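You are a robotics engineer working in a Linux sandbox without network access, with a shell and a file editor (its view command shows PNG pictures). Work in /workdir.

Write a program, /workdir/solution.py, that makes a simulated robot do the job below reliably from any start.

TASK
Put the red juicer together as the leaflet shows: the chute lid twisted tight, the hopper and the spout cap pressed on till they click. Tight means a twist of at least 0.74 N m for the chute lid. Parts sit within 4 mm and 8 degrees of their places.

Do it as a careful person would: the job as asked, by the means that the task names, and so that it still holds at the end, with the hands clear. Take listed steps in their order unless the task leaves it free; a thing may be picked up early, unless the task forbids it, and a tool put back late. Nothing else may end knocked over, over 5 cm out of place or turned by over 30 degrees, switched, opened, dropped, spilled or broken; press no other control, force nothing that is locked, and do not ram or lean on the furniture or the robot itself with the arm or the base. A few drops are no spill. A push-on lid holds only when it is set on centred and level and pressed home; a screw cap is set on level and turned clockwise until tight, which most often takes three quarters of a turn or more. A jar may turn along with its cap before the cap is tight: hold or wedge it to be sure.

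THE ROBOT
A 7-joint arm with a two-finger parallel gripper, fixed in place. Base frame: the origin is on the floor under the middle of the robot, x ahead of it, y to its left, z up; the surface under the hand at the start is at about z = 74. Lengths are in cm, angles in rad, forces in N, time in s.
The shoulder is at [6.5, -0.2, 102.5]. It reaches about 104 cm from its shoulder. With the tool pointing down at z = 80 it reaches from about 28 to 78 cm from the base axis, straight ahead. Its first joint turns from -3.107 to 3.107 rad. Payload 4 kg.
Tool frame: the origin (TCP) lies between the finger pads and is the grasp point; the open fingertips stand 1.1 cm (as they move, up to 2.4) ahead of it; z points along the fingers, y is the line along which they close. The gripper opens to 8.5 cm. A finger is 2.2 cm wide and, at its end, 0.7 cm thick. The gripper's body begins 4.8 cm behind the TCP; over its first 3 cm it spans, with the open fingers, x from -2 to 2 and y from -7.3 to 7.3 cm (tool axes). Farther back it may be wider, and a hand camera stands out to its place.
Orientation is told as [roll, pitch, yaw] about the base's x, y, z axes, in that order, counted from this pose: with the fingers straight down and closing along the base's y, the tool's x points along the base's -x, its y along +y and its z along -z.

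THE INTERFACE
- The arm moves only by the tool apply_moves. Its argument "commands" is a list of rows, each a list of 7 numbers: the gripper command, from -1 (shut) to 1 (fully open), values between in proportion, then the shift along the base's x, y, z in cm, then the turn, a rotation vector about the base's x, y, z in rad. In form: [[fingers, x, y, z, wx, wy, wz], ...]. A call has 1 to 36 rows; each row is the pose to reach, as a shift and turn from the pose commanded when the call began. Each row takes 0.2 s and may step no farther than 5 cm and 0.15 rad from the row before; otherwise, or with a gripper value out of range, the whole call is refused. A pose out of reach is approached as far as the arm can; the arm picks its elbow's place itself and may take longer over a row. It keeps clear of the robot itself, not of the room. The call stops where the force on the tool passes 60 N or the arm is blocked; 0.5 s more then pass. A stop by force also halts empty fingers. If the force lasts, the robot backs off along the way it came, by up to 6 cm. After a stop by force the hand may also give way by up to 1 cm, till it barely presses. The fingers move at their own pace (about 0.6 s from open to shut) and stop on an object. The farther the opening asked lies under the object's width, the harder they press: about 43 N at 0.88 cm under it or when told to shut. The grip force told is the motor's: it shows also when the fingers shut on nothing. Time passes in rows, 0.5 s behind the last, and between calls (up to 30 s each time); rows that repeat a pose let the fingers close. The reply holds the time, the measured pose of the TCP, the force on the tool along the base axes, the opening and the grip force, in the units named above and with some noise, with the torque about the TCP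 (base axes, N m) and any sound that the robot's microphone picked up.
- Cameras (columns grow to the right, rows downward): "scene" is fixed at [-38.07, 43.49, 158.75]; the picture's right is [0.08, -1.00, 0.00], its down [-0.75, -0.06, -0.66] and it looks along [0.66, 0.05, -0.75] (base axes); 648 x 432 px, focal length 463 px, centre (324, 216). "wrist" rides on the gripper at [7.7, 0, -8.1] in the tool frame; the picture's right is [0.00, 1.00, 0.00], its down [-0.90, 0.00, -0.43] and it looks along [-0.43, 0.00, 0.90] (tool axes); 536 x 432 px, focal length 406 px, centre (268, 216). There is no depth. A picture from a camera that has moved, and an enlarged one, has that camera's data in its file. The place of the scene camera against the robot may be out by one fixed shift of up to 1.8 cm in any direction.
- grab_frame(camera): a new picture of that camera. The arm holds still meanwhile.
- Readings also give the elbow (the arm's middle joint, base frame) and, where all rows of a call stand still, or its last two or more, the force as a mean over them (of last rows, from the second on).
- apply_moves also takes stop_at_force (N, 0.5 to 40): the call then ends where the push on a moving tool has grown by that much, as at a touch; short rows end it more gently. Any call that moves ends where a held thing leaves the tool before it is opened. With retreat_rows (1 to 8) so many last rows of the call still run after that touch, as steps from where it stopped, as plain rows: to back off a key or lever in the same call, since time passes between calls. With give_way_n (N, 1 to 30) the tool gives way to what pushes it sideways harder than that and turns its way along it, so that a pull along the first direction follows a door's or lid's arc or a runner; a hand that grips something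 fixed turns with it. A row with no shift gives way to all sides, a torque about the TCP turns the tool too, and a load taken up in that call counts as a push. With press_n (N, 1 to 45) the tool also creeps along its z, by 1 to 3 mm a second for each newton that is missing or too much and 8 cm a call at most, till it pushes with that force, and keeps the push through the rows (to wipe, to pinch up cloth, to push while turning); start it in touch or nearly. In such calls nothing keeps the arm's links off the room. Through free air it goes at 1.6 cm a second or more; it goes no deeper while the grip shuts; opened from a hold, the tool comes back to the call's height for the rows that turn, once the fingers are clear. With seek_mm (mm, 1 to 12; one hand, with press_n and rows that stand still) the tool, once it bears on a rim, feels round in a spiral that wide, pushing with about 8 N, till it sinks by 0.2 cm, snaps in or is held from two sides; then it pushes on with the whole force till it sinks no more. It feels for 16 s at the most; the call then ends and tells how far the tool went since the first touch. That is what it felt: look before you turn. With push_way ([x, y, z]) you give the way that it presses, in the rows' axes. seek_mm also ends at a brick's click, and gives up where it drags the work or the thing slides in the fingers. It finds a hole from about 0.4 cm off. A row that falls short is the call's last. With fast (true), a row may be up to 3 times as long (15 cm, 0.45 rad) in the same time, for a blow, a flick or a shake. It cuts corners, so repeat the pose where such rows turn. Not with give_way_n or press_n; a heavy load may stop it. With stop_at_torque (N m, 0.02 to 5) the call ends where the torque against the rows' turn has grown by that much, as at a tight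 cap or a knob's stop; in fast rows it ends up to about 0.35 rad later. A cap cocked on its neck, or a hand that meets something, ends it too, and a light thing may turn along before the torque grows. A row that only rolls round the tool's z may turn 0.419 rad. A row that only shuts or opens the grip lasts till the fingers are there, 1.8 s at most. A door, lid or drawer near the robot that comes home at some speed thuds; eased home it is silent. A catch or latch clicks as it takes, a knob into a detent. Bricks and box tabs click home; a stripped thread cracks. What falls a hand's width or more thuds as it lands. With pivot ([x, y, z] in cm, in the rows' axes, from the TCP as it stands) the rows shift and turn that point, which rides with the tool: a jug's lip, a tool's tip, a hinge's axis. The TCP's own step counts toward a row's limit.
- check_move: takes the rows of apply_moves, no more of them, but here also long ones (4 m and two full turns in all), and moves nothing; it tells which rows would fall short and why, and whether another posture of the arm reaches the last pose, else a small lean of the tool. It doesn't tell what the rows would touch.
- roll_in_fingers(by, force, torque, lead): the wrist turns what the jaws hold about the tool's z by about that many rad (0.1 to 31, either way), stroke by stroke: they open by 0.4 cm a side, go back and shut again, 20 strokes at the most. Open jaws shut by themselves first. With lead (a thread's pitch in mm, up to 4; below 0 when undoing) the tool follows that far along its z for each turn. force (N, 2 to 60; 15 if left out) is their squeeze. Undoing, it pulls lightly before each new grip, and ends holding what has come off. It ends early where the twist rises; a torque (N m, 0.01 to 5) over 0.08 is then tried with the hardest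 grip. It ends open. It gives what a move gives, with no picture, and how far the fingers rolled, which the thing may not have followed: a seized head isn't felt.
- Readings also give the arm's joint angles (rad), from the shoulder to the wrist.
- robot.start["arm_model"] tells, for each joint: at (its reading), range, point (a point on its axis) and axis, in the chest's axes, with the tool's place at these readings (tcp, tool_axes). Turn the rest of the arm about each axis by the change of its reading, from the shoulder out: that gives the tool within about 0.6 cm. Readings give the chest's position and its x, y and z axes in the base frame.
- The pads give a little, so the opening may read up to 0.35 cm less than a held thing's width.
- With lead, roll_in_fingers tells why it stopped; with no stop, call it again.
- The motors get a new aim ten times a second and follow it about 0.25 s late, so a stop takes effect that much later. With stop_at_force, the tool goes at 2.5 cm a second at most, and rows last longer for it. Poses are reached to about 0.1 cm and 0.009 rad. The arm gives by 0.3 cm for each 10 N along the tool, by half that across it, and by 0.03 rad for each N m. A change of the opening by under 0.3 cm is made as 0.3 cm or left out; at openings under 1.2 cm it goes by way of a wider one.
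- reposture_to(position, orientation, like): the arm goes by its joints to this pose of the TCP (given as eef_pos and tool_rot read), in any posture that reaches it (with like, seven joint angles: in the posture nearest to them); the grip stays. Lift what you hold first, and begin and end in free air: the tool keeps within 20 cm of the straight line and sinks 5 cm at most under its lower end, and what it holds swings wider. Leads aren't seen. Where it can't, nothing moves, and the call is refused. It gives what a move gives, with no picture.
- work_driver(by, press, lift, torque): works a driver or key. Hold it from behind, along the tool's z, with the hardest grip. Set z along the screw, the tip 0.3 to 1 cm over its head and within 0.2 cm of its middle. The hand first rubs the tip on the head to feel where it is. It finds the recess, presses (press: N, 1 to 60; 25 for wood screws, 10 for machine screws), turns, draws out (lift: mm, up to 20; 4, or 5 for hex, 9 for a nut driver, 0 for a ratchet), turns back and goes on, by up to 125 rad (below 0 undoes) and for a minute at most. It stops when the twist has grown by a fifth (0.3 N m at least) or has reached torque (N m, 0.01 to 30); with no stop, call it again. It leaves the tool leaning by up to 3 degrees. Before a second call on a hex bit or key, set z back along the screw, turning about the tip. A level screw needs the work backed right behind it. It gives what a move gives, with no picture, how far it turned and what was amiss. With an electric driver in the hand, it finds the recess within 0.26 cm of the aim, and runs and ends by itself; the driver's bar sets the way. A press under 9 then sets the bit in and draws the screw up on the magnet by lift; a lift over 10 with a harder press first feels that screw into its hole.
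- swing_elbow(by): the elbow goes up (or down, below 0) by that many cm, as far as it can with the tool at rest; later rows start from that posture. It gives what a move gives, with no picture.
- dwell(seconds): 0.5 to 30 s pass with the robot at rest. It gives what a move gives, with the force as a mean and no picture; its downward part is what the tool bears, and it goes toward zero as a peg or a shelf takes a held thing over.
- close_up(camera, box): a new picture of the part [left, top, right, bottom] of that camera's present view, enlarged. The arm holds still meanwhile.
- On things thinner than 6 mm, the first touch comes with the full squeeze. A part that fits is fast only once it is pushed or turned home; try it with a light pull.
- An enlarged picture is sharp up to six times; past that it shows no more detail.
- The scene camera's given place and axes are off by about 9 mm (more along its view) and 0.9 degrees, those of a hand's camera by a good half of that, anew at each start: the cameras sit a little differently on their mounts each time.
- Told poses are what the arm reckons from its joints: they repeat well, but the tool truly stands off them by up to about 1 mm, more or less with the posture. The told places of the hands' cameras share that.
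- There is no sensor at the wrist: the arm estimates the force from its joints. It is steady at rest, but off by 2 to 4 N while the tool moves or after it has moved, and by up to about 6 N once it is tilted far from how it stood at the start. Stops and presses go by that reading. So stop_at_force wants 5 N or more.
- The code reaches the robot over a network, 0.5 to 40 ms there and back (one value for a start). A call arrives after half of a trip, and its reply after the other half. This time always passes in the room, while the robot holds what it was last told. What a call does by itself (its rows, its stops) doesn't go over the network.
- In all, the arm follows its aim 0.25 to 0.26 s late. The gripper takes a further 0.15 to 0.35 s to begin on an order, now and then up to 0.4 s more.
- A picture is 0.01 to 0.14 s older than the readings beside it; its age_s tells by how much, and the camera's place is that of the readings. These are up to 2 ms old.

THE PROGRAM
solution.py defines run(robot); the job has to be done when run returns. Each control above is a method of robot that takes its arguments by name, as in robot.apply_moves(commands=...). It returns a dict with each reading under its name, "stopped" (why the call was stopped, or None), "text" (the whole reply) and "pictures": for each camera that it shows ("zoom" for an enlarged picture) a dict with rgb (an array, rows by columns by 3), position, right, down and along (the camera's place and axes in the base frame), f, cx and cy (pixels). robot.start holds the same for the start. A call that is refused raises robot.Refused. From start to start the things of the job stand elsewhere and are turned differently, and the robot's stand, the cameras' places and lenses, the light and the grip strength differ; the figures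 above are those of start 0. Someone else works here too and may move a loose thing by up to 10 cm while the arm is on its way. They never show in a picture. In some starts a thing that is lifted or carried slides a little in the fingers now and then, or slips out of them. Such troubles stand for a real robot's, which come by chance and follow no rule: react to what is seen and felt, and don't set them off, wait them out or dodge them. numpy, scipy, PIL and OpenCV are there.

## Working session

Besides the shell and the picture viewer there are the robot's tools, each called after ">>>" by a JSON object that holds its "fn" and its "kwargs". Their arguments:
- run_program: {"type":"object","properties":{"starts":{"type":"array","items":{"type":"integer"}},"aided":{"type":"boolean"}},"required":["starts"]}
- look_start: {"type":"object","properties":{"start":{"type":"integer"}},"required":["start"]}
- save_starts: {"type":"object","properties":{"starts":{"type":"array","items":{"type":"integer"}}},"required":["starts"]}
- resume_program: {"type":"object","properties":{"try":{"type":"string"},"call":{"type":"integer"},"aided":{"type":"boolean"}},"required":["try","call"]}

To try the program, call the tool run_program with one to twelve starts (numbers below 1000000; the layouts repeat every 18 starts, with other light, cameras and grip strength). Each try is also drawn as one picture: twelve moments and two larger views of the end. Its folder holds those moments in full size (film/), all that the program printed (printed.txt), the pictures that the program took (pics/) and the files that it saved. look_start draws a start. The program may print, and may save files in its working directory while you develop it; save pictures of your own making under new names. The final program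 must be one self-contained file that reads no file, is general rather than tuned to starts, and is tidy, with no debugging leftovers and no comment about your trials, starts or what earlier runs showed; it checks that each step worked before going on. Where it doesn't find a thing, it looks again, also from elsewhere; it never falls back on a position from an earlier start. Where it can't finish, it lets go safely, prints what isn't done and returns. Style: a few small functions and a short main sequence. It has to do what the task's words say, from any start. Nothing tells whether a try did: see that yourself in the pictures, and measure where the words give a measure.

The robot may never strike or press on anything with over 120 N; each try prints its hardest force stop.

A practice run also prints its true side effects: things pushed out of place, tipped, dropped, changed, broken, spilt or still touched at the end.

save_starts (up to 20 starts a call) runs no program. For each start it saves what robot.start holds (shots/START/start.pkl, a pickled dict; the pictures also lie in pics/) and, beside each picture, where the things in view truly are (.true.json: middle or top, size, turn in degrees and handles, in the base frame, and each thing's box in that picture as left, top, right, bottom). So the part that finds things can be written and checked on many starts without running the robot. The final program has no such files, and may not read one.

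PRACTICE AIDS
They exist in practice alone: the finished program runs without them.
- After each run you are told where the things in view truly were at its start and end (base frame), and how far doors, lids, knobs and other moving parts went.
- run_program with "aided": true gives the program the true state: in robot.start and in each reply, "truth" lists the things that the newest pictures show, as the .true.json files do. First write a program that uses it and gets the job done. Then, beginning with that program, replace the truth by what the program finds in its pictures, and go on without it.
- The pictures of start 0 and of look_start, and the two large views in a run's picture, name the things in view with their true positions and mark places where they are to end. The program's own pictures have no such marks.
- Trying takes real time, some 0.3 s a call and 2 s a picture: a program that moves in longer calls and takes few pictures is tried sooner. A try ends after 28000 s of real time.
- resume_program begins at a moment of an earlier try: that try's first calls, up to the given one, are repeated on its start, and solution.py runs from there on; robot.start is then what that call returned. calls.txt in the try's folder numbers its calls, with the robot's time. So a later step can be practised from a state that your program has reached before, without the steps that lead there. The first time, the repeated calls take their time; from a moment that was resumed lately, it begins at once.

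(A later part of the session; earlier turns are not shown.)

>>> {"fn": "run_program", "kwargs": {"starts": [94,95,96,97], "aided": true}}

```text
start 94: the program ran to its end; ended at 993 s after 503 calls; force stops 0; side effects: none; picture: runs/029_start94/film.png
truly, at the start (base frame, cm): motor base middle [40.5, 33.6, 82.2], turned -44.0 degrees; juice beaker middle [43.8, 53.1, 78.8], turned 20.0 degrees; pulp beaker middle [55.9, 45.0, 78.8], turned -93.0 degrees; froth sieve middle [65.9, 36.7, 75.5], turned 25.0 degrees; shaft seal middle [62.6, -2.7, 74.7], turned -132.0 degrees; juicing bowl middle [18.4, 65.3, 77.6], turned 43.0 degrees; wiper cage middle [19.4, 47.1, 76.5], turned -46.0 degrees; cone strainer middle [32.8, 61.1, 76.8], turned -43.0 degrees; screw auger middle [75.9, 27.6, 78.4], turned 75.0 degrees; food pusher middle [81.7, 18.3, 79.6], turned -108.0 degrees; spout cap middle [39.0, 20.6, 75.0], turned -147.0 degrees; chute lid middle [70.9, 9.7, 79.6], turned 42.0 degrees; feed hopper middle [57.7, 16.5, 76.2], turned -58.0 degrees
truly, at the end (base frame, cm): motor base middle [40.5, 33.6, 82.2], turned -45.0 degrees; juice beaker middle [32.2, 41.9, 79.4], turned 26.0 degrees; pulp beaker middle [48.9, 25.3, 79.4], turned -93.0 degrees; froth sieve middle [32.1, 41.9, 84.1], turned 19.0 degrees; juicing bowl middle [40.5, 33.6, 90.1], turned -44.0 degrees; food pusher middle [40.7, 33.7, 102.7], turned -105.0 degrees; spout cap middle [33.2, 41.0, 90.6], turned -144.0 degrees; chute lid middle [40.6, 33.7, 98.1], turned 66.0 degrees; feed hopper middle [40.6, 33.7, 104.7], turned -54.0 degrees
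truly, parts that move: green tray right inner wall turns from 90 (shut) to 0 (open) degrees: -0 at the start, -0 to -0 on the way, -0 at the end; green tray right wall top turns from 90 (shut) to 0 (open) degrees: -0 at the start, -0 to -0 on the way, -0 at the end; green tray right outer wall turns from 90 (shut) to 0 (open) degrees: 0 at the start, 0 to 0 on the way, 0 at the end
   TIPPED chute lid 1
Trying again: the chute lid is not where it should be.
   FOUND chute lid False [68.1, 43.2, 78.6] tilt 110 miss [-0.1   0.1  -0.04] yaw 0 tilt 110
   PLAN [67.37 40.01 76.8   0.    0.77 -1.76] [ 40.97  33.25 102.16   0.    -1.15  -0.78]
Trying again: the chute lid does not sit right in the fingers.
   FOUND chute lid False [67.8, 43.0, 78.6] tilt 110 miss [-33.02 -13.31  -0.04] yaw 0 tilt 110
Trying again: there is no way to take the chute lid.
   FOUND chute lid False [67.8, 43.0, 78.6] tilt 110 miss [ 0.05  0.07 -0.04] yaw 0 tilt 110
   PLAN [67.31 39.76 76.8   0.    0.77 -1.73] [ 40.98  33.24 102.16   0.    -1.15  -0.78]
end

start 95: the program ran to its end; ended at 427 s after 251 calls; force stops 0; side effects: none; picture: runs/029_start95/film.png
truly, at the start (base frame, cm): motor base middle [36.6, 36.3, 82.2], turned -45.0 degrees; juice beaker middle [37.9, 53.6, 78.8], turned -133.0 degrees; pulp beaker middle [64.0, 38.4, 78.8], turned 43.0 degrees; froth sieve middle [58.1, 25.3, 75.5], turned -40.0 degrees; shaft seal middle [61.5, 1.0, 74.7], turned 99.0 degrees; juicing bowl middle [12.0, 64.4, 77.6], turned 45.0 degrees; wiper cage middle [16.7, 49.8, 76.5], turned -47.0 degrees; cone strainer middle [31.5, 63.5, 76.8], turned 20.0 degrees; screw auger middle [48.1, 47.5, 78.4], turned -32.0 degrees; food pusher middle [63.0, 10.9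, 79.6], turned -78.0 degrees; spout cap middle [24.1, 34.9, 75.0], turned 26.0 degrees; chute lid middle [79.7, 32.0, 79.6], turned 89.0 degrees; feed hopper middle [48.6, 16.1, 76.2], turned 43.0 degrees
truly, at the end (base frame, cm): motor base middle [36.6, 36.3, 82.2], turned -45.0 degrees; juice beaker middle [28.2, 44.4, 79.4], turned -130.0 degrees; froth sieve middle [28.2, 44.4, 84.1], turned -33.0 degrees; juicing bowl middle [36.5, 36.0, 90.1], turned -45.0 degrees; cone strainer middle [36.7, 36.1, 90.4], turned 24.0 degrees; screw auger middle [36.6, 36.3, 92.4], turned -28.0 degrees; food pusher middle [63.0, 10.9, 79.6], turned -78.0 degrees; spout cap middle [29.3, 43.5, 90.6], turned -20.0 degrees; chute lid middle [58.2, 30.2, 78.6], turned -126.0 degrees; red juicer leaflet middle [54.6, 72.8, 87.3], turned -58.0 degrees
truly, parts that move: green tray right inner wall turns from 90 (shut) to 0 (open) degrees: -0 at the start, -0 to -0 on the way, -0 at the end; green tray right wall top turns from 90 (shut) to 0 (open) degrees: -0 at the start, -0 to -0 on the way, -0 at the end; green tray right outer wall turns from 90 (shut) to 0 (open) degrees: 0 at the start, 0 to 0 on the way, 0 at the end
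   TIPPED chute lid 1
Trying again: there is no way to take the chute lid.
Trying again: the motor base is nowhere to be seen.
Trying again: the motor base is nowhere to be seen.
Trying again: the motor base is nowhere to be seen.
Trying again: enough.
   GAVE UP chute lid the chute lid could not be fitted {'name': 'chute lid', 'centre': [79.7, 32.0, 79.6], 'size': [12.5, 12.5, 11.2], 'yaw': 89.0, 'tilt': 0, 'foot_top_z': [74.0, 85.2]}
Stopped the chute lid could not be fitted

start 96: the program crashed; ended at 573 s after 310 calls; force stops 0; side effects: none; picture: runs/029_start96/film.png
truly, at the start (base frame, cm): motor base middle [36.6, 36.3, 82.2], turned -45.0 degrees; juice beaker middle [41.5, 56.1, 78.8], turned 58.0 degrees; pulp beaker middle [54.7, 47.5, 78.8], turned 86.0 degrees; froth sieve middle [72.0, 39.1, 75.5], turned -148.0 degrees; shaft seal middle [64.9, 2.3, 74.7], turned 131.0 degrees; juicing bowl middle [9.7, 63.8, 77.6], turned 42.0 degrees; wiper cage middle [16.3, 49.4, 76.5], turned 134.0 degrees; cone strainer middle [25.9, 58.7, 76.8], turned -114.0 degrees; screw auger middle [80.8, 26.5, 78.4], turned 96.0 degrees; food pusher middle [58.4, 6.6, 79.6], turned -123.0 degrees; spout cap middle [46.6, 42.4, 75.0], turned 130.0 degrees; chute lid middle [69.3, 14.6, 79.6], turned 38.0 degrees; feed hopper middle [50.2, 13.3, 76.2], turned -55.0 degrees
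truly, at the end (base frame, cm): motor base middle [36.6, 36.3, 82.2], turned -45.0 degrees; juice beaker middle [28.1, 44.5, 79.4], turned 58.0 degrees; froth sieve middle [28.1, 44.5, 84.1], turned -178.0 degrees; juicing bowl middle [36.5, 36.1, 90.1], turned -46.0 degrees; food pusher middle [58.4, 6.6, 79.6], turned -123.0 degrees; spout cap middle [29.4, 43.6, 90.6], turned 95.0 degrees; chute lid middle [36.6, 36.2, 98.4], turned 99.0 degrees; feed hopper middle [50.2, 13.3, 76.2], turned -55.0 degrees
truly, parts that move: green tray right inner wall turns from 90 (shut) to 0 (open) degrees: -0 at the start, -0 to -0 on the way, -0 at the end; green tray right wall top turns from 90 (shut) to 0 (open) degrees: -0 at the start, -0 to -0 on the way, -0 at the end; green tray right outer wall turns from 90 (shut) to 0 (open) degrees: 0 at the start, 0 to 0 on the way, 0 at the end; green tray right front ear turns from 90 (shut) to 0 (open) degrees: -0 at the start, -0 to -0 on the way, -0 at the end
run(Logged(robot))
    ~~~~^^^^^^^^^^^^^^^
  File "solution.py", line 1244, in _run
    for name in list(STEPS): job.fit(name)
                             ~~~~~~~^^^^^^
  File "solution.py", line 1269, in _lid
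    _step2(self, name)
    ~~~~~~^^^^^^^^^^^^
  File "solution.py", line 1224, in _skip
    try: _step1(self, name)
         ~~~~~~^^^^^^^^^^^^
  File "solution.py", line 1216, in _s
    def _s(self, name): STATE['name'] = name; dbg('=====', name, 't', self.arm.reply['t'], 'cpu %.0f' % time.process_time()); _step(self, name)
                                                                                                                              ~~~~~^^^^^^^^^^^^
  File "solution.py", line 1133, in fit
    if not ((attempt or name not in self.at) and self.find_again(name)):
                                                 ~~~~~~~~~~~~~~~^^^^^^
  File "solution.py", line 1233, in _count
    r = _again(self, name); t = STATE['known'].get(name); say('   FOUND', name, r, t['centre'], 'tilt', t['tilt'], miss(name, self.at[name])); return r
  File "solution.py", line 1115, in find_again
    pictures = self.views_round(ROUND_THE_BASE)
  File "solution.py", line 909, in views_round
    pictures.append(self.view(placed(self.at[BASE], (x, y, 0)), 46))
                    ~~~~~~~~~^^^^^^^^^^^^^^^^^^^^^^^^^^^^^^^^^^^^^^
  File "solution.py", line 902, in view
    self.aim_camera(*where)
    ~~~~~~~~~~~~~~~^^^^^^^^
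  File "solution.py", line 899, in aim_camera
    self.travel(viewpoint(self.eye.mount, target, distance, self.posts(), self.walls, outward(target) + turn, pitch))
    ~~~~~~~~~~~^^^^^^^^^^^^^^^^^^^^^^^^^^^^^^^^^^^^^^^^^^^^^^^^^^^^^^^^^^^^^^^^^^^^^^^^^^^^^^^^^^^^^^^^^^^^^^^^^^^^^^
  File "solution.py", line 891, in travel
    self.arm.go(path)
    ~~~~~~~~~~~^^^^^^
  File "solution.py", line 405, in go
    stopped = self.follow(path, step)
  File "solution.py", line 397, in follow
    stopped = self.send([self.move_to(hand) for hand in chunk], **options)
  File "solution.py", line 380, in send
    return self.note(self.robot.apply_moves(commands=rows, **options))
                     ~~~~~~~~~~~~~~~~~~~~~~^^^^^^^^^^^^^^^^^^^^^^^^^^
  File "solution.py", line 1172, in call
    r = f(**kw); self.n += 1
           ~~~~~~~~~~~~^^
Refused: row 1 steps farther than a row can; nothing moved

start 97: the program ran to its end; ended at 897 s after 489 calls; force stops 0; side effects: none; picture: runs/029_start97/film.png
truly, at the start (base frame, cm): motor base middle [22.9, 37.7, 82.2], turned -45.0 degrees; juice beaker middle [55.8, 47.0, 78.8], turned -42.0 degrees; pulp beaker middle [38.7, 41.8, 78.8], turned -72.0 degrees; froth sieve middle [42.5, 55.4, 75.5], turned -126.0 degrees; shaft seal middle [44.2, 11.0, 74.7], turned -98.0 degrees; juicing bowl middle [-0.2, 67.9, 77.6], turned 46.0 degrees; wiper cage middle [6.2, 53.9, 76.5], turned -45.0 degrees; cone strainer middle [17.7, 65.2, 76.8], turned 170.0 degrees; screw auger middle [49.1, 29.6, 78.4], turned 106.0 degrees; food pusher middle [68.1, 26.3, 79.6], turned 113.0 degrees; spout cap middle [27.6, 50.7, 75.0], turned 44.0 degrees; chute lid middle [56.8, 15.2, 79.6], turned 40.0 degrees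; feed hopper middle [39.4, 20.1, 76.2], turned 34.0 degrees
truly, at the end (base frame, cm): motor base middle [22.9, 37.7, 82.2], turned -45.0 degrees; juice beaker middle [14.4, 45.9, 79.4], turned -47.0 degrees; pulp beaker middle [31.2, 29.4, 79.4], turned -74.0 degrees; froth sieve middle [14.4, 46.0, 84.1], turned -120.0 degrees; juicing bowl middle [22.8, 37.5, 90.1], turned -44.0 degrees; food pusher middle [23.1, 37.7, 102.7], turned 109.0 degrees; spout cap middle [15.5, 44.9, 90.6], turned 64.0 degrees; chute lid middle [23.0, 37.7, 98.1], turned 1.0 degrees; feed hopper middle [23.0, 37.7, 104.7], turned 44.0 degrees
truly, parts that move: green tray right inner wall turns from 90 (shut) to 0 (open) degrees: -0 at the start, -0 to -0 on the way, -0 at the end; green tray right wall top turns from 90 (shut) to 0 (open) degrees: -0 at the start, -0 to -0 on the way, -0 at the end; green tray right front ear turns from 90 (shut) to 0 (open) degrees: -0 at the start, -0 to -0 on the way, -0 at the end; green tray right outer wall turns from 90 (shut) to 0 (open) degrees: 0 at the start, 0 to 0 on the way, 0 at the end
   TIPPED chute lid 1
Trying again: the chute lid is not where it should be.
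   FOUND chute lid False [42.3, 41.4, 78.6] tilt 110 miss [ 0.17 -0.03 -0.04] yaw 0 tilt 110
   PLAN [39.85 43.48 76.8   0.    0.77 -3.82] [ 22.5   38.07 102.16  -0.    -1.15  -3.74]
Trying again: there is no free way.
   FOUND chute lid True [23.0, 37.7, 98.4] tilt 0 miss [ 0.07  0.03 -0.  ] yaw 0 tilt 0
Trying again: the part has slipped out of the fingers.
   FOUND feed hopper False [42.8, 16.1, 76.2] tilt 0 miss [ 0.04 -0.09  0.  ] yaw 0 tilt 0
end
```

```bash
cd /workdir && tail -42 runs/029_start96/log.txt | cut -c1-270; echo ======; grep -B8 -A3 TIPPED runs/029_start95/log.txt | cut -c1-270; echo =====; grep -A36 PLAN runs/029_start97/log.txt | cut -c1-250 | tail -24
```

```text
 #276 apply 2 [60.43, 41.93, 79.91] [0.0, 0.771, 2.491] F [-0.3, -1.6, 1.4] T [0.2, 0.03, 0.26] w 7.6 0.0 q 1.1 1.2 0.5 0.9 0.4 1.1 -1.8 el [22.79, 36.0, 116.48] 
 #277 picture 77 set_in grasp locate look
   fit chute lid 0.55 miss [ 0.02  0.12 -0.18] yaw 0 tilt 110
 #278 apply 9 8 [62.82, 40.05, 76.78] [0.0, 0.772, 2.492] F [0.4, -1.9, 2.0] T [0.19, 0.11, 0.18] w 7.6 0.1 q 1.1 1.3 0.5 0.9 0.4 1.0 -1.8 el [24.6, 35.7, 114.59] 
 #279 apply 3 [62.81, 40.08, 76.81] [0.0, 0.772, 2.49] F [0.3, -1.9, 2.1] T [0.18, 0.15, 0.14] w 5.57 30.5 q 1.1 1.3 0.5 0.9 0.4 1.0 -1.8 el [24.6, 35.77, 114.62] ['mean force: [0.37, -1.84, 2.14]']
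 #280 apply 3 [62.83, 40.11, 78.83] [-0.002, 0.769, 2.49] F [0.6, -2.3, -1.2] T [0.08, 0.1, 0.19] w 5.57 31.3 q 1.1 1.2 0.5 0.9 0.4 1.1 -1.8 el [24.39, 35.39, 115.89] 
 #281 picture 78 fit set_in grip look
   fit chute lid 0.41 miss [-0.15  0.08 -0.14] yaw 0 tilt 110
   fit chute lid 0.46 miss [-0.21  0.2   0.03] yaw 0 tilt 110
 #282 apply 21 [36.44, 36.63, 109.28] [-0.012, -1.15, 2.374] F [-1.3, -3.2, 1.6] T [-0.49, -0.56, -0.28] w 5.57 30.6 q 0.1 0.7 -0.3 1.4 -0.8 1.6 -1.0 el [31.79, 3.0, 135.6] 
 #283 picture 79 fit set_in grip look
   fit chute lid 0.57 miss [0.   0.07 0.15] yaw 0 tilt 0
   fit chute lid 0.55 miss [0.02 0.04 0.15] yaw 0 tilt 0
 #284 apply 17 5.5 [36.37, 36.63, 102.72] [0.011, -1.148, 2.355] F [-2.5, -2.6, 2.4] T [-0.56, -0.62, -0.3] w 5.57 31.0 q 0.1 0.8 -0.3 1.5 -0.8 1.5 -0.9 el [34.41, 3.6, 133.29] 
 #285 apply 12 5.5 [36.38, 36.62, 102.09] [0.004, -1.155, 2.353] F [-2.2, -2.7, 0.2] T [0.06, -0.3, -0.36] w 5.57 30.6 q 0.1 0.8 -0.3 1.5 -0.8 1.5 -0.9 el [34.59, 3.52, 133.1] ["stopped in row 10: the force on the tool changed by as much as was asked; the commanded pose
   lowered chute lid [-0.01 -0.03 -0.07]
 #286 apply 3 [36.38, 36.62, 102.1] [0.004, -1.155, 2.353] F [-1.4, -3.3, 0.5] T [-0.13, -0.4, -0.43] w 6.76 0.0 q 0.1 0.8 -0.3 1.5 -0.8 1.5 -0.9 el [34.59, 3.52, 133.1] ['mean force: [-1.6, -3.35, 0.37]']
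 #287 apply 8 [40.89, 32.13, 108.93] [0.0, -1.152, 2.353] F [-3.9, -2.9, 3.3] T [-0.45, -0.6, -0.58] w 6.76 0.1 q 0.1 0.7 -0.3 1.3 -0.8 1.8 -1.0 el [33.99, 1.2, 133.79] 
 #288 picture 80 set_in verify locate look
   fit chute lid 0.43 miss [ 0.13 -0.06 -0.  ] yaw 0 tilt 0
Trying again: there is no free way.
 #289 apply 3 [40.86, 32.17, 108.93] [0.0, -1.152, 2.354] F [-3.9, -2.8, 3.1] T [-0.44, -0.59, -0.58] w 6.76 0.0 q 0.1 0.7 -0.3 1.3 -0.8 1.8 -1.0 el [34.01, 1.32, 133.81] ['mean force: [-3.91, -2.81, 3.11]']
 #290 apply 8 [45.41, 27.6, 115.86] [0.002, -1.152, 2.353] F [-3.1, -2.3, 0.0] T [-0.1, -0.22, -0.32] w 6.76 0.0 q -0.0 0.8 -0.3 1.0 -0.8 2.0 -1.2 el [35.4, -0.89, 132.58] 
 #291 apply 22 [45.83, 27.1, 115.74] [-0.007, -0.869, 2.552] F [-0.9, -0.7, 2.3] T [-0.41, -0.53, 0.05] w 8.51 0.1 q -0.1 1.0 -1.2 0.7 0.0 2.0 -1.5 el [40.4, -2.92, 126.59] ['out of reach, approached as far as the arm can: row 4 (row 4: joint 6 at its end (1 is at the s
 #292 swing 10 [45.8, 27.11, 115.76] [-0.007, -0.869, 2.552] F [-0.7, 0.3, 1.4] T [-0.39, -0.38, 0.1] w 8.51 0.1 q -0.1 1.0 -1.2 0.7 -0.0 2.0 -1.5 el [39.98, -2.72, 127.09] ['out of reach, approached as far as the arm can: row 1']
 #293 apply 14 [46.01, 26.91, 115.84] [-0.015, -0.859, 2.561] F [-1.5, 0.2, 2.2] T [-0.49, -0.48, 0.01] w 8.51 0.1 q -0.1 1.0 -1.2 0.6 -0.0 2.1 -1.5 el [39.91, -2.7, 127.31] ['out of reach, approached as far as the arm can: row 1 (row 1: joint 6 at its end (1 is at the 
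 #294 apply 14 [46.13, 26.79, 115.78] [-0.026, -0.848, 2.568] F [-0.1, -1.3, 1.4] T [-0.29, -0.28, -0.1] w 8.51 0.0 q -0.1 1.0 -1.2 0.6 -0.0 2.0 -1.5 el [39.8, -2.8, 127.39] ['out of reach, approached as far as the arm can: row 1 (row 1: joint 6 at its end (1 is at the 
 #295 apply 14 [46.29, 26.63, 115.78] [-0.035, -0.838, 2.574] F [-0.3, -0.7, 0.9] T [-0.13, -0.3, -0.16] w 8.51 0.0 q -0.1 0.9 -1.2 0.7 0.0 2.0 -1.5 el [39.7, -2.89, 127.61] ['out of reach, approached as far as the arm can: row 1 (row 1: joint 6 at its end (1 is at the 
 #296 picture 81 find_again views_round view look
 #297 apply 21 [46.35, 26.56, 115.82] [-0.045, -0.825, 2.581] F [-0.9, -1.5, 1.6] T [-0.26, -0.31, -0.15] w 8.51 0.0 q -0.1 0.9 -1.2 0.7 0.0 2.0 -1.5 el [39.5, -3.01, 127.8] ['out of reach, approached as far as the arm can: row 1 (row 1: joint 6 at its end (1 is at the 
 #298 swing 10 [46.34, 26.6, 115.77] [-0.044, -0.827, 2.581] F [-1.2, -2.1, 1.3] T [-0.18, -0.31, -0.24] w 8.51 0.1 q -0.1 0.9 -1.2 0.7 0.0 2.0 -1.5 el [39.5, -3.01, 127.8] ['out of reach, approached as far as the arm can: row 1']
 #299 apply 15 [46.42, 26.62, 115.74] [-0.04, -0.818, 2.586] F [-2.0, -1.1, 0.6] T [-0.26, -0.37, -0.12] w 8.51 0.1 q -0.0 0.9 -1.2 0.6 0.0 2.1 -1.5 el [39.6, -2.5, 127.71] ['out of reach, approached as far as the arm can: row 1 (row 1: joint 6 at its end (1 is at the s
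 #300 apply 15 [46.42, 26.62, 115.62] [-0.04, -0.818, 2.586] F [-2.6, -1.8, 0.6] T [-0.21, -0.49, -0.17] w 8.51 0.1 q -0.1 0.9 -1.1 0.6 0.0 2.1 -1.5 el [39.61, -2.6, 127.7] ['out of reach, approached as far as the arm can: row 1 (row 1: joint 6 at its end (1 is at the s
 #301 apply 15 [46.51, 26.63, 115.59] [-0.049, -0.808, 2.594] F [-1.9, -1.6, 0.9] T [-0.23, -0.34, -0.15] w 8.51 0.1 q -0.1 0.9 -1.1 0.6 0.0 2.0 -1.5 el [39.51, -2.6, 127.89] ['out of reach, approached as far as the arm can: row 1 (row 1: joint 6 at its end (1 is at the
 #302 picture 82 find_again views_round view look
 #303 apply 22 [46.59, 26.63, 115.68] [-0.056, -0.801, 2.602] F [-1.4, -3.2, 3.3] T [-0.22, -0.57, -0.24] w 8.51 0.1 q -0.0 0.9 -1.1 0.6 -0.0 2.1 -1.4 el [39.13, -2.09, 128.39] ['out of reach, approached as far as the arm can: row 1 (row 1: joint 6 at its end (1 is at t
 #304 swing 10 [46.61, 26.62, 115.68] [-0.056, -0.801, 2.602] F [-1.3, -3.3, 3.4] T [-0.22, -0.57, -0.25] w 8.51 0.2 q -0.0 0.9 -1.1 0.6 -0.0 2.1 -1.4 el [39.13, -2.09, 128.39] ['out of reach, approached as far as the arm can: row 1']
 #305 apply 17 [46.61, 26.73, 115.58] [-0.065, -0.791, 2.618] F [0.6, -1.1, 3.1] T [-0.45, -0.29, 0.01] w 8.51 0.1 q -0.0 0.9 -1.1 0.6 0.0 2.1 -1.4 el [39.19, -2.09, 128.2] ['out of reach, approached as far as the arm can: row 1 (row 1: joint 6 at its end (1 is at the s
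 #306 apply 17 [46.63, 26.9, 115.47] [-0.061, -0.782, 2.623] F [0.0, -1.1, 1.9] T [-0.2, -0.17, 0.03] w 8.51 0.0 q -0.0 0.9 -1.1 0.6 0.0 2.1 -1.4 el [39.31, -1.69, 128.19] ['out of reach, approached as far as the arm can: row 1 (row 1: joint 6 at its end (1 is at the sh
 #307 apply 17 [46.54, 27.17, 115.51] [-0.07, -0.772, 2.639] F [-1.9, 0.2, 2.3] T [-0.5, -0.5, -0.11] w 8.51 0.2 q -0.0 0.9 -1.1 0.6 0.0 2.1 -1.4 el [39.19, -1.51, 128.3] ['out of reach, approached as far as the arm can: row 1 (row 1: joint 6 at its end (1 is at the sho
 #308 picture 83 find_again views_round view look
 #309 apply 15 [46.26, 27.24, 115.36] [-0.093, -0.731, 2.688] F [-1.0, -1.0, 2.3] T [-0.3, -0.35, -0.26] w 8.51 0.0 q -0.0 0.9 -1.2 0.6 0.1 2.0 -1.4 el [39.4, -1.71, 128.09] ['out of reach, approached as far as the arm can: row 1 (row 1: joint 6 at its end (1 is at the 
======
 #232 apply 3 [79.88, 32.09, 85.75] [0.0, 0.527, -2.202] F [-0.9, -0.7, -1.9] T [0.2, -0.07, -0.27] w 5.6 37.6 q 0.3 1.1 0.1 0.8 -0.5 0.9 0.9 el [41.79, 11.29, 121.6] 
 #233 apply 24 [57.46, 31.16, 90.06] [-0.012, -1.202, -1.048] F [-1.8, -0.1, -1.9] T [0.11, -0.16, 0.16] w 5.57 36.9 q 1.2 1.3 0.6 0.8 0.6 1.6 1.1 el [22.29, 37.01, 114.21] 
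 #234 swing 10 [57.51, 31.18, 89.98] [-0.012, -1.199, -1.051] F [-1.8, 0.2, -3.2] T [-0.1, -0.28, 0.26] w 5.57 37.7 q 1.1 1.3 0.3 0.8 0.8 1.7 1.0 el [25.4, 35.02, 115.49] ['out of reach, approached as far as the arm can: row 1']
 #235 apply 1 [57.48, 31.01, 89.99] [0.006, -1.204, -1.074] F [-2.6, -0.3, -2.4] T [0.01, -0.24, 0.25] w 5.57 37.2 q 1.1 1.3 0.3 0.8 0.8 1.7 1.0 el [25.4, 34.97, 115.4] 
 #236 apply 1 [57.43, 31.17, 90.07] [0.006, -1.201, -1.068] F [-3.9, 1.3, -2.4] T [-0.07, -0.34, 0.37] w 5.57 37.5 q 1.1 1.2 0.3 0.8 0.8 1.7 1.0 el [25.2, 35.02, 115.61] 
 #237 apply 1 [57.52, 31.11, 89.9] [0.002, -1.201, -1.067] F [-2.8, 1.0, -2.6] T [-0.18, -0.23, 0.25] w 5.57 37.2 q 1.1 1.3 0.3 0.8 0.8 1.7 1.0 el [25.4, 34.99, 115.41] 
 #238 apply 13 5.5 [57.49, 31.08, 84.97] [-0.009, -1.192, -1.057] F [-1.5, 1.7, -1.4] T [-0.05, 0.0, 0.09] w 5.57 37.4 q 1.1 1.3 0.3 0.8 0.8 1.7 1.0 el [25.99, 35.71, 112.39] 
 #239 apply 13 5.5 [57.53, 31.09, 79.87] [0.005, -1.204, -1.07] F [-1.2, 0.6, -1.2] T [0.0, -0.08, 0.21] w 5.57 36.9 q 1.1 1.4 0.3 0.7 0.8 1.6 0.9 el [26.6, 36.3, 108.22] 
   TIPPED chute lid 1
 #240 apply 3 [57.53, 31.09, 79.86] [0.003, -1.204, -1.07] F [-1.0, 0.4, 0.1] T [-0.02, -0.08, 0.21] w 8.53 0.0 q 1.1 1.4 0.3 0.7 0.8 1.6 0.9 el [26.6, 36.3, 108.22] ['mean force: [-1.04, 0.5, -0.22]']
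 #241 apply 6 [54.76, 36.02, 96.1] [0.003, -1.201, -1.068] F [-2.3, 0.2, -0.6] T [0.04, -0.34, 0.08] w 8.53 0.1 q 1.1 1.3 0.3 0.6 0.8 1.9 1.2 el [23.79, 36.0, 115.12] 
===== chute lid t 394.8 cpu 130
=====
 #330 apply 21 [22.56, 38.08, 109.32] [-0.006, -1.148, 2.553] F [0.4, -1.1, -5.4] T [0.46, 0.73, 0.02] w 5.56 35.4 q 0.2 0.5 -0.4 1.7 -0.8 1.5 -0.9 el [26.4, 4.4, 139.0] 
 #331 apply 1 [22.43, 38.05, 109.15] [0.009, -1.157, 2.541] F [0.6, -1.2, -5.6] T [0.5, 0.8, 0.01] w 5.56 35.2 q 0.2 0.5 -0.4 1.7 -0.8 1.5 -0.9 el [26.6, 4.41, 138.9] 
 #332 apply 1 [22.55, 38.07, 109.31] [-0.004, -1.148, 2.552] F [0.5, -1.7, -5.9] T [0.5, 0.79, -0.09] w 5.56 35.1 q 0.2 0.5 -0.4 1.7 -0.8 1.5 -0.9 el [26.41, 4.4, 139.0] 
 #333 picture 79 fit set_in grip look
   fit chute lid 0.52 miss [-0.01  0.05  0.1 ] yaw 0 tilt 0
   fit chute lid 0.58 miss [-0.02  0.06  0.09] yaw 0 tilt 0
 #334 apply 17 5.5 [22.47, 38.03, 103.01] [0.0, -1.148, 2.55] F [0.3, -1.1, -4.6] T [0.37, 0.78, 0.2] w 5.56 35.8 q 0.3 0.6 -0.4 1.8 -0.8 1.4 -0.8 el [29.67, 5.5, 136.79] ["stopped in row 17: the force on the tool changed by as much as was asked; the
 #335 apply 3 [22.52, 38.05, 104.04] [0.005, -1.156, 2.543] F [0.9, -1.8, -6.9] T [0.58, 1.07, 0.04] w 5.56 35.3 q 0.2 0.6 -0.4 1.7 -0.8 1.4 -0.8 el [29.3, 5.28, 137.11] 
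 #336 apply 4 9 [22.42, 38.11, 103.01] [0.012, -1.145, 2.538] F [1.7, -2.0, -3.6] T [0.44, 0.8, 0.23] w 5.56 35.0 q 0.3 0.6 -0.4 1.7 -0.8 1.4 -0.8 el [29.59, 5.6, 136.8] ["stopped in row 4: the force on the tool changed by as much as was asked; the c
 #337 apply 3 [22.56, 38.07, 104.02] [-0.016, -1.161, 2.553] F [0.7, -0.1, -6.9] T [0.53, 1.03, 0.21] w 5.56 35.4 q 0.2 0.6 -0.4 1.7 -0.8 1.4 -0.8 el [29.3, 5.21, 137.09] 
 #338 apply 1 [22.65, 38.09, 103.99] [-0.009, -1.149, 2.557] F [-0.9, -1.1, -6.1] T [0.5, 0.81, 0.06] w 5.56 35.1 q 0.2 0.6 -0.4 1.7 -0.8 1.4 -0.8 el [29.2, 5.29, 137.21] 
 #339 apply 4 9 [22.63, 38.0, 102.74] [0.024, -1.154, 2.527] F [-1.6, -1.4, -3.4] T [0.24, 0.5, 0.09] w 5.56 36.0 q 0.3 0.6 -0.4 1.7 -0.8 1.4 -0.8 el [30.09, 5.6, 136.49] 
 #340 apply 12 9 [22.61, 38.02, 102.13] [0.012, -1.15, 2.539] F [-2.0, -3.9, -3.8] T [0.24, 0.86, 0.05] w 5.56 35.5 q 0.3 0.6 -0.4 1.8 -0.8 1.4 -0.8 el [30.31, 5.7, 136.29] ["stopped in row 11: the force on the tool changed by as much as was asked; t
   lowered chute lid [ 0.11 -0.05 -0.03]
 #341 apply 3 [22.74, 38.13, 102.13] [-0.017, -1.148, 2.566] F [-1.7, -2.1, -3.5] T [0.42, 0.59, -0.15] w 6.76 0.1 q 0.3 0.6 -0.4 1.8 -0.8 1.4 -0.8 el [30.31, 5.71, 136.41] ['mean force: [-1.63, -2.32, -3.7]']
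 #342 apply 8 [28.05, 34.55, 109.07] [-0.017, -1.147, 2.564] F [-0.7, 0.2, -4.0] T [0.23, 0.75, 0.05] w 6.76 0.0 q 0.2 0.6 -0.4 1.6 -0.8 1.7 -0.9 el [29.0, 3.21, 137.6] 
 #343 picture 80 set_in verify locate look
   fit chute lid 0.58 miss [-0.   -0.47 -0.02] yaw 0 tilt 0
Trying again: there is no free way.
 #344 apply 3 [28.04, 34.55, 109.07] [-0.017, -1.148, 2.566] F [-0.9, 0.0, -4.1] T [0.23, 0.74, 0.04] w 6.76 0.0 q 0.2 0.6 -0.4 1.6 -0.8 1.7 -0.9 el [28.99, 3.21, 137.51] ['mean force: [-0.92, 0.07, -4.15]']
 #345 apply 8 [33.29, 30.96, 116.04] [-0.01, -1.152, 2.559] F [-0.4, -0.4, -5.2] T [0.34, 0.89, 0.03] w 6.76 0.0 q 0.1 0.6 -0.3 1.3 -0.8 1.9 -1.1 el [29.61, 1.7, 137.3] 
 #346 apply 21 [43.35, 15.11, 109.41] [0.0, 0.403, -2.758] F [2.1, -1.3, 0.6] T [-0.06, 0.29, 0.17] w 8.52 0.1 q 0.3 -0.1 -0.1 1.8 -0.0 1.0 0.0 el [3.7, -1.2, 144.51] 
 #347 picture 81 find_again views_round view look
 #348 apply 7 [58.99, 30.53, 109.46] [0.003, 0.4, -2.611] F [1.9, -1.7, -1.0] T [0.18, 0.21, 0.05] w 8.52 0.0 q 0.4 0.4 -0.2 1.2 0.1 1.1 -0.1 el [22.7, 6.89, 140.48] 
```

```bash
cd /workdir && grep -H "apply.*out of reach" runs/02[3-8]*/log.txt | sed 's/F \[.*\] w/w/' | cut -c1-330 | head -40; grep -h "apply" runs/02[4-8]*/log.txt | grep -o "\['.*" | sed 's/[0-9.-]\+/N/g; s/mean force: \[[^]]*\]//' | cut -c1-150 | sort | uniq -c | sort -rn | head -24
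```

```text
runs/025_start65/log.txt: #331 apply 6 [31.64, 52.32, 115.99] [0.0, 0.019, -2.025] w 4.72 0.1 q 1.1 0.8 0.1 0.3 -0.1 2.1 0.0 ['out of reach, approached as far as the arm can: row 6 (row 6: joint 6 at its end (1 is at the shoulder); short by 0.8 cm and 0.017 rad)']
runs/027_start80/log.txt: #555 apply 7 [37.31, 37.46, 130.89] [-0.004, 0.231, -2.269] w 4.18 0.1 q 1.0 0.4 0.3 0.4 -0.2 2.1 0.1 el [16.8, 14.31, 140.61] ['out of reach, approached as far as the arm can: row 3 (row 3: joint 6 at its end (1 is at the shoulder); short by 0.7 cm and 0.035 rad)']
runs/027_start80/log.txt: #557 apply 7 [37.26, 37.42, 131.11] [-0.004, 0.236, -2.269] w 4.18 0.0 q 0.9 0.4 0.0 0.4 -0.0 2.1 0.0 el [17.9, 13.31, 140.6] ['out of reach, approached as far as the arm can: row 1 (row 1: joint 6 at its end (1 is at the shoulder); short by 1.2 cm and 0.0 rad)']
runs/027_start81/log.txt: #703 apply 7 [48.81, 29.06, 124.76] [0.003, 0.108, -2.213] w 4.22 0.1 q 0.5 0.6 -0.1 0.4 0.0 2.1 0.3 el [25.6, 11.19, 137.99] ['out of reach, approached as far as the arm can: row 3 (row 3: joint 6 at its end (1 is at the shoulder); short by 1.2 cm and 0.0 rad)']
runs/027_start81/log.txt: #797 apply 7 [42.16, 35.07, 129.25] [0.002, 0.208, -2.377] w 4.25 0.0 q 0.8 0.5 -0.0 0.4 0.0 2.0 -0.0 el [20.38, 13.2, 139.7] ['out of reach, approached as far as the arm can: row 2 (row 2: joint 6 at its end (1 is at the shoulder); short by 0.9 cm and 0.0 rad)']
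runs/027_start81/log.txt: #799 apply 7 [42.16, 35.06, 129.39] [0.002, 0.208, -2.377] w 4.25 0.1 q 0.8 0.5 -0.0 0.4 0.0 2.1 -0.0 el [20.6, 13.3, 139.6] ['out of reach, approached as far as the arm can: row 1 (row 1: joint 6 at its end (1 is at the shoulder); short by 1.3 cm and 0.0 rad)']
runs/027_start82/log.txt: #545 apply 7 [45.49, 23.8, 127.85] [0.007, 0.117, -2.208] w 4.22 0.0 q 0.4 0.4 -0.2 0.6 0.1 2.0 0.4 el [21.4, 6.5, 141.12] ['out of reach, approached as far as the arm can: row 6 (row 6: joint 6 at its end (1 is at the shoulder); short by 1.4 cm and 0.017 rad)']
runs/027_start83/log.txt: #415 apply 7 [34.02, 45.54, 125.84] [-0.007, 0.216, -2.895] w 4.16 0.0 q 1.2 0.6 0.2 0.3 0.0 2.0 -0.7 el [15.8, 21.43, 137.4] ['out of reach, approached as far as the arm can: row 4 (row 4: joint 6 at its end (1 is at the shoulder); short by 1.7 cm and 0.0 rad)']
runs/027_start83/log.txt: #498 apply 7 [31.9, 45.07, 128.45] [-0.005, 0.206, -2.091] w 4.21 0.0 q 1.1 0.5 0.1 0.3 -0.0 2.1 0.0 el [17.0, 18.3, 138.69] ['out of reach, approached as far as the arm can: row 2 (row 2: joint 6 at its end (1 is at the shoulder); short by 1.6 cm and 0.0 rad)']
runs/027_start83/log.txt: #500 apply 7 [31.91, 44.89, 129.11] [-0.002, 0.225, -2.091] w 4.21 0.1 q 1.1 0.5 0.1 0.3 -0.0 2.0 0.0 el [16.81, 17.91, 138.99] ['out of reach, approached as far as the arm can: row 1 (row 1: joint 6 at its end (1 is at the shoulder); short by 0.8 cm and 0.017 rad)']
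runs/027_start84/log.txt: #511 apply 7 [35.02, 36.76, 127.69] [-0.002, 0.115, -2.292] w 4.21 0.1 q 0.9 0.4 0.1 0.6 -0.0 2.0 -0.0 el [16.69, 13.49, 140.9] ['out of reach, approached as far as the arm can: row 5 (row 5: joint 6 at its end (1 is at the shoulder); short by 1.2 cm and 0.0 rad)']
runs/027_start85/log.txt: #479 apply 7 [50.8, 5.55, 127.89] [0.011, 0.124, -2.263] w 4.19 0.1 q 0.1 0.4 -0.0 0.6 -0.1 2.1 0.8 el [21.88, 0.3, 141.4] ['out of reach, approached as far as the arm can: row 6 (row 6: joint 6 at its end (1 is at the shoulder); short by 1.4 cm and 0.017 rad)']
runs/027_start86/log.txt: #408 apply 8 [42.55, 18.97, 132.74] [0.0, 0.201, -2.665] w 6.73 0.0 q 0.5 0.3 -0.0 0.6 0.0 2.1 -0.0 el [15.8, 4.22, 143.19] ['out of reach, approached as far as the arm can: row 4 (row 4: joint 6 at its end (1 is at the shoulder); short by 1.3 cm and 0.0 rad)']
runs/027_start87/log.txt: #609 apply 7 [23.22, 37.81, 110.94] [-0.002, 1.152, -2.527] w 4.2 0.0 q 1.1 -0.0 -0.7 2.3 1.5 1.0 -2.2 el [6.18, -1.09, 144.5] ["out of reach, approached as far as the arm can: row 4 (row 4: the arm would meet the robot's body; short by 1.5 cm and 0.0 rad)"]
runs/028_start92/log.txt: #352 apply 21 [72.15, 48.01, 89.74] [0.004, 0.404, -1.936] w 5.48 43.9 q 0.5 1.3 -0.2 0.0 -0.0 1.4 0.7 el [41.61, 20.39, 111.89] ['out of reach, approached as far as the arm can: row 3 (row 3: joint 4 at its end (1 is at the shoulder); short by 0.1 cm and 0.087 rad)']
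runs/028_start92/log.txt: #356 apply 5 [71.25, 46.2, 96.64] [0.012, 0.405, -1.935] w 8.04 0.0 q 0.5 1.2 -0.2 0.0 -0.1 1.5 0.6 el [40.89, 19.19, 116.08] ['out of reach, approached as far as the arm can: row 4 (row 4: joint 4 at its end (1 is at the shoulder); short by 1.0 cm and 0.0 rad)']
   1219 ['']
     43 ['stopped in row N: the held thing left the tool; the commanded pose is now the measured one']
     36 ['heard: snap']
     36 ['', 'heard: snap']
     15 ['out of reach, approached as far as the arm can: row N (row N: joint N at its end (N is at the shoulder); short by N cm and N rad)']
     10 ['heard: thud']
      6 ['', 'stopped in row N: the held thing left the tool; the commanded pose is now the measured one']
      2 ['the upper arm leant on something, up to N N', 'hardest press of base, trunk or arm so far: N N', 'stops so far: N', 'stopped in row N: the arm was b
      2 ['heard: thud, thud']
      2 ['', 'heard: thud']
      1 ['', 'the upper arm leant on something, up to N N', 'hardest press of base, trunk or arm so far: N N', 'stops so far: N']
      1 ['', 'the upper arm leant on something, up to N N', 'hardest press of base, trunk or arm so far: N N', 'stops so far: N', 'stopped in row N: the arm w
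```

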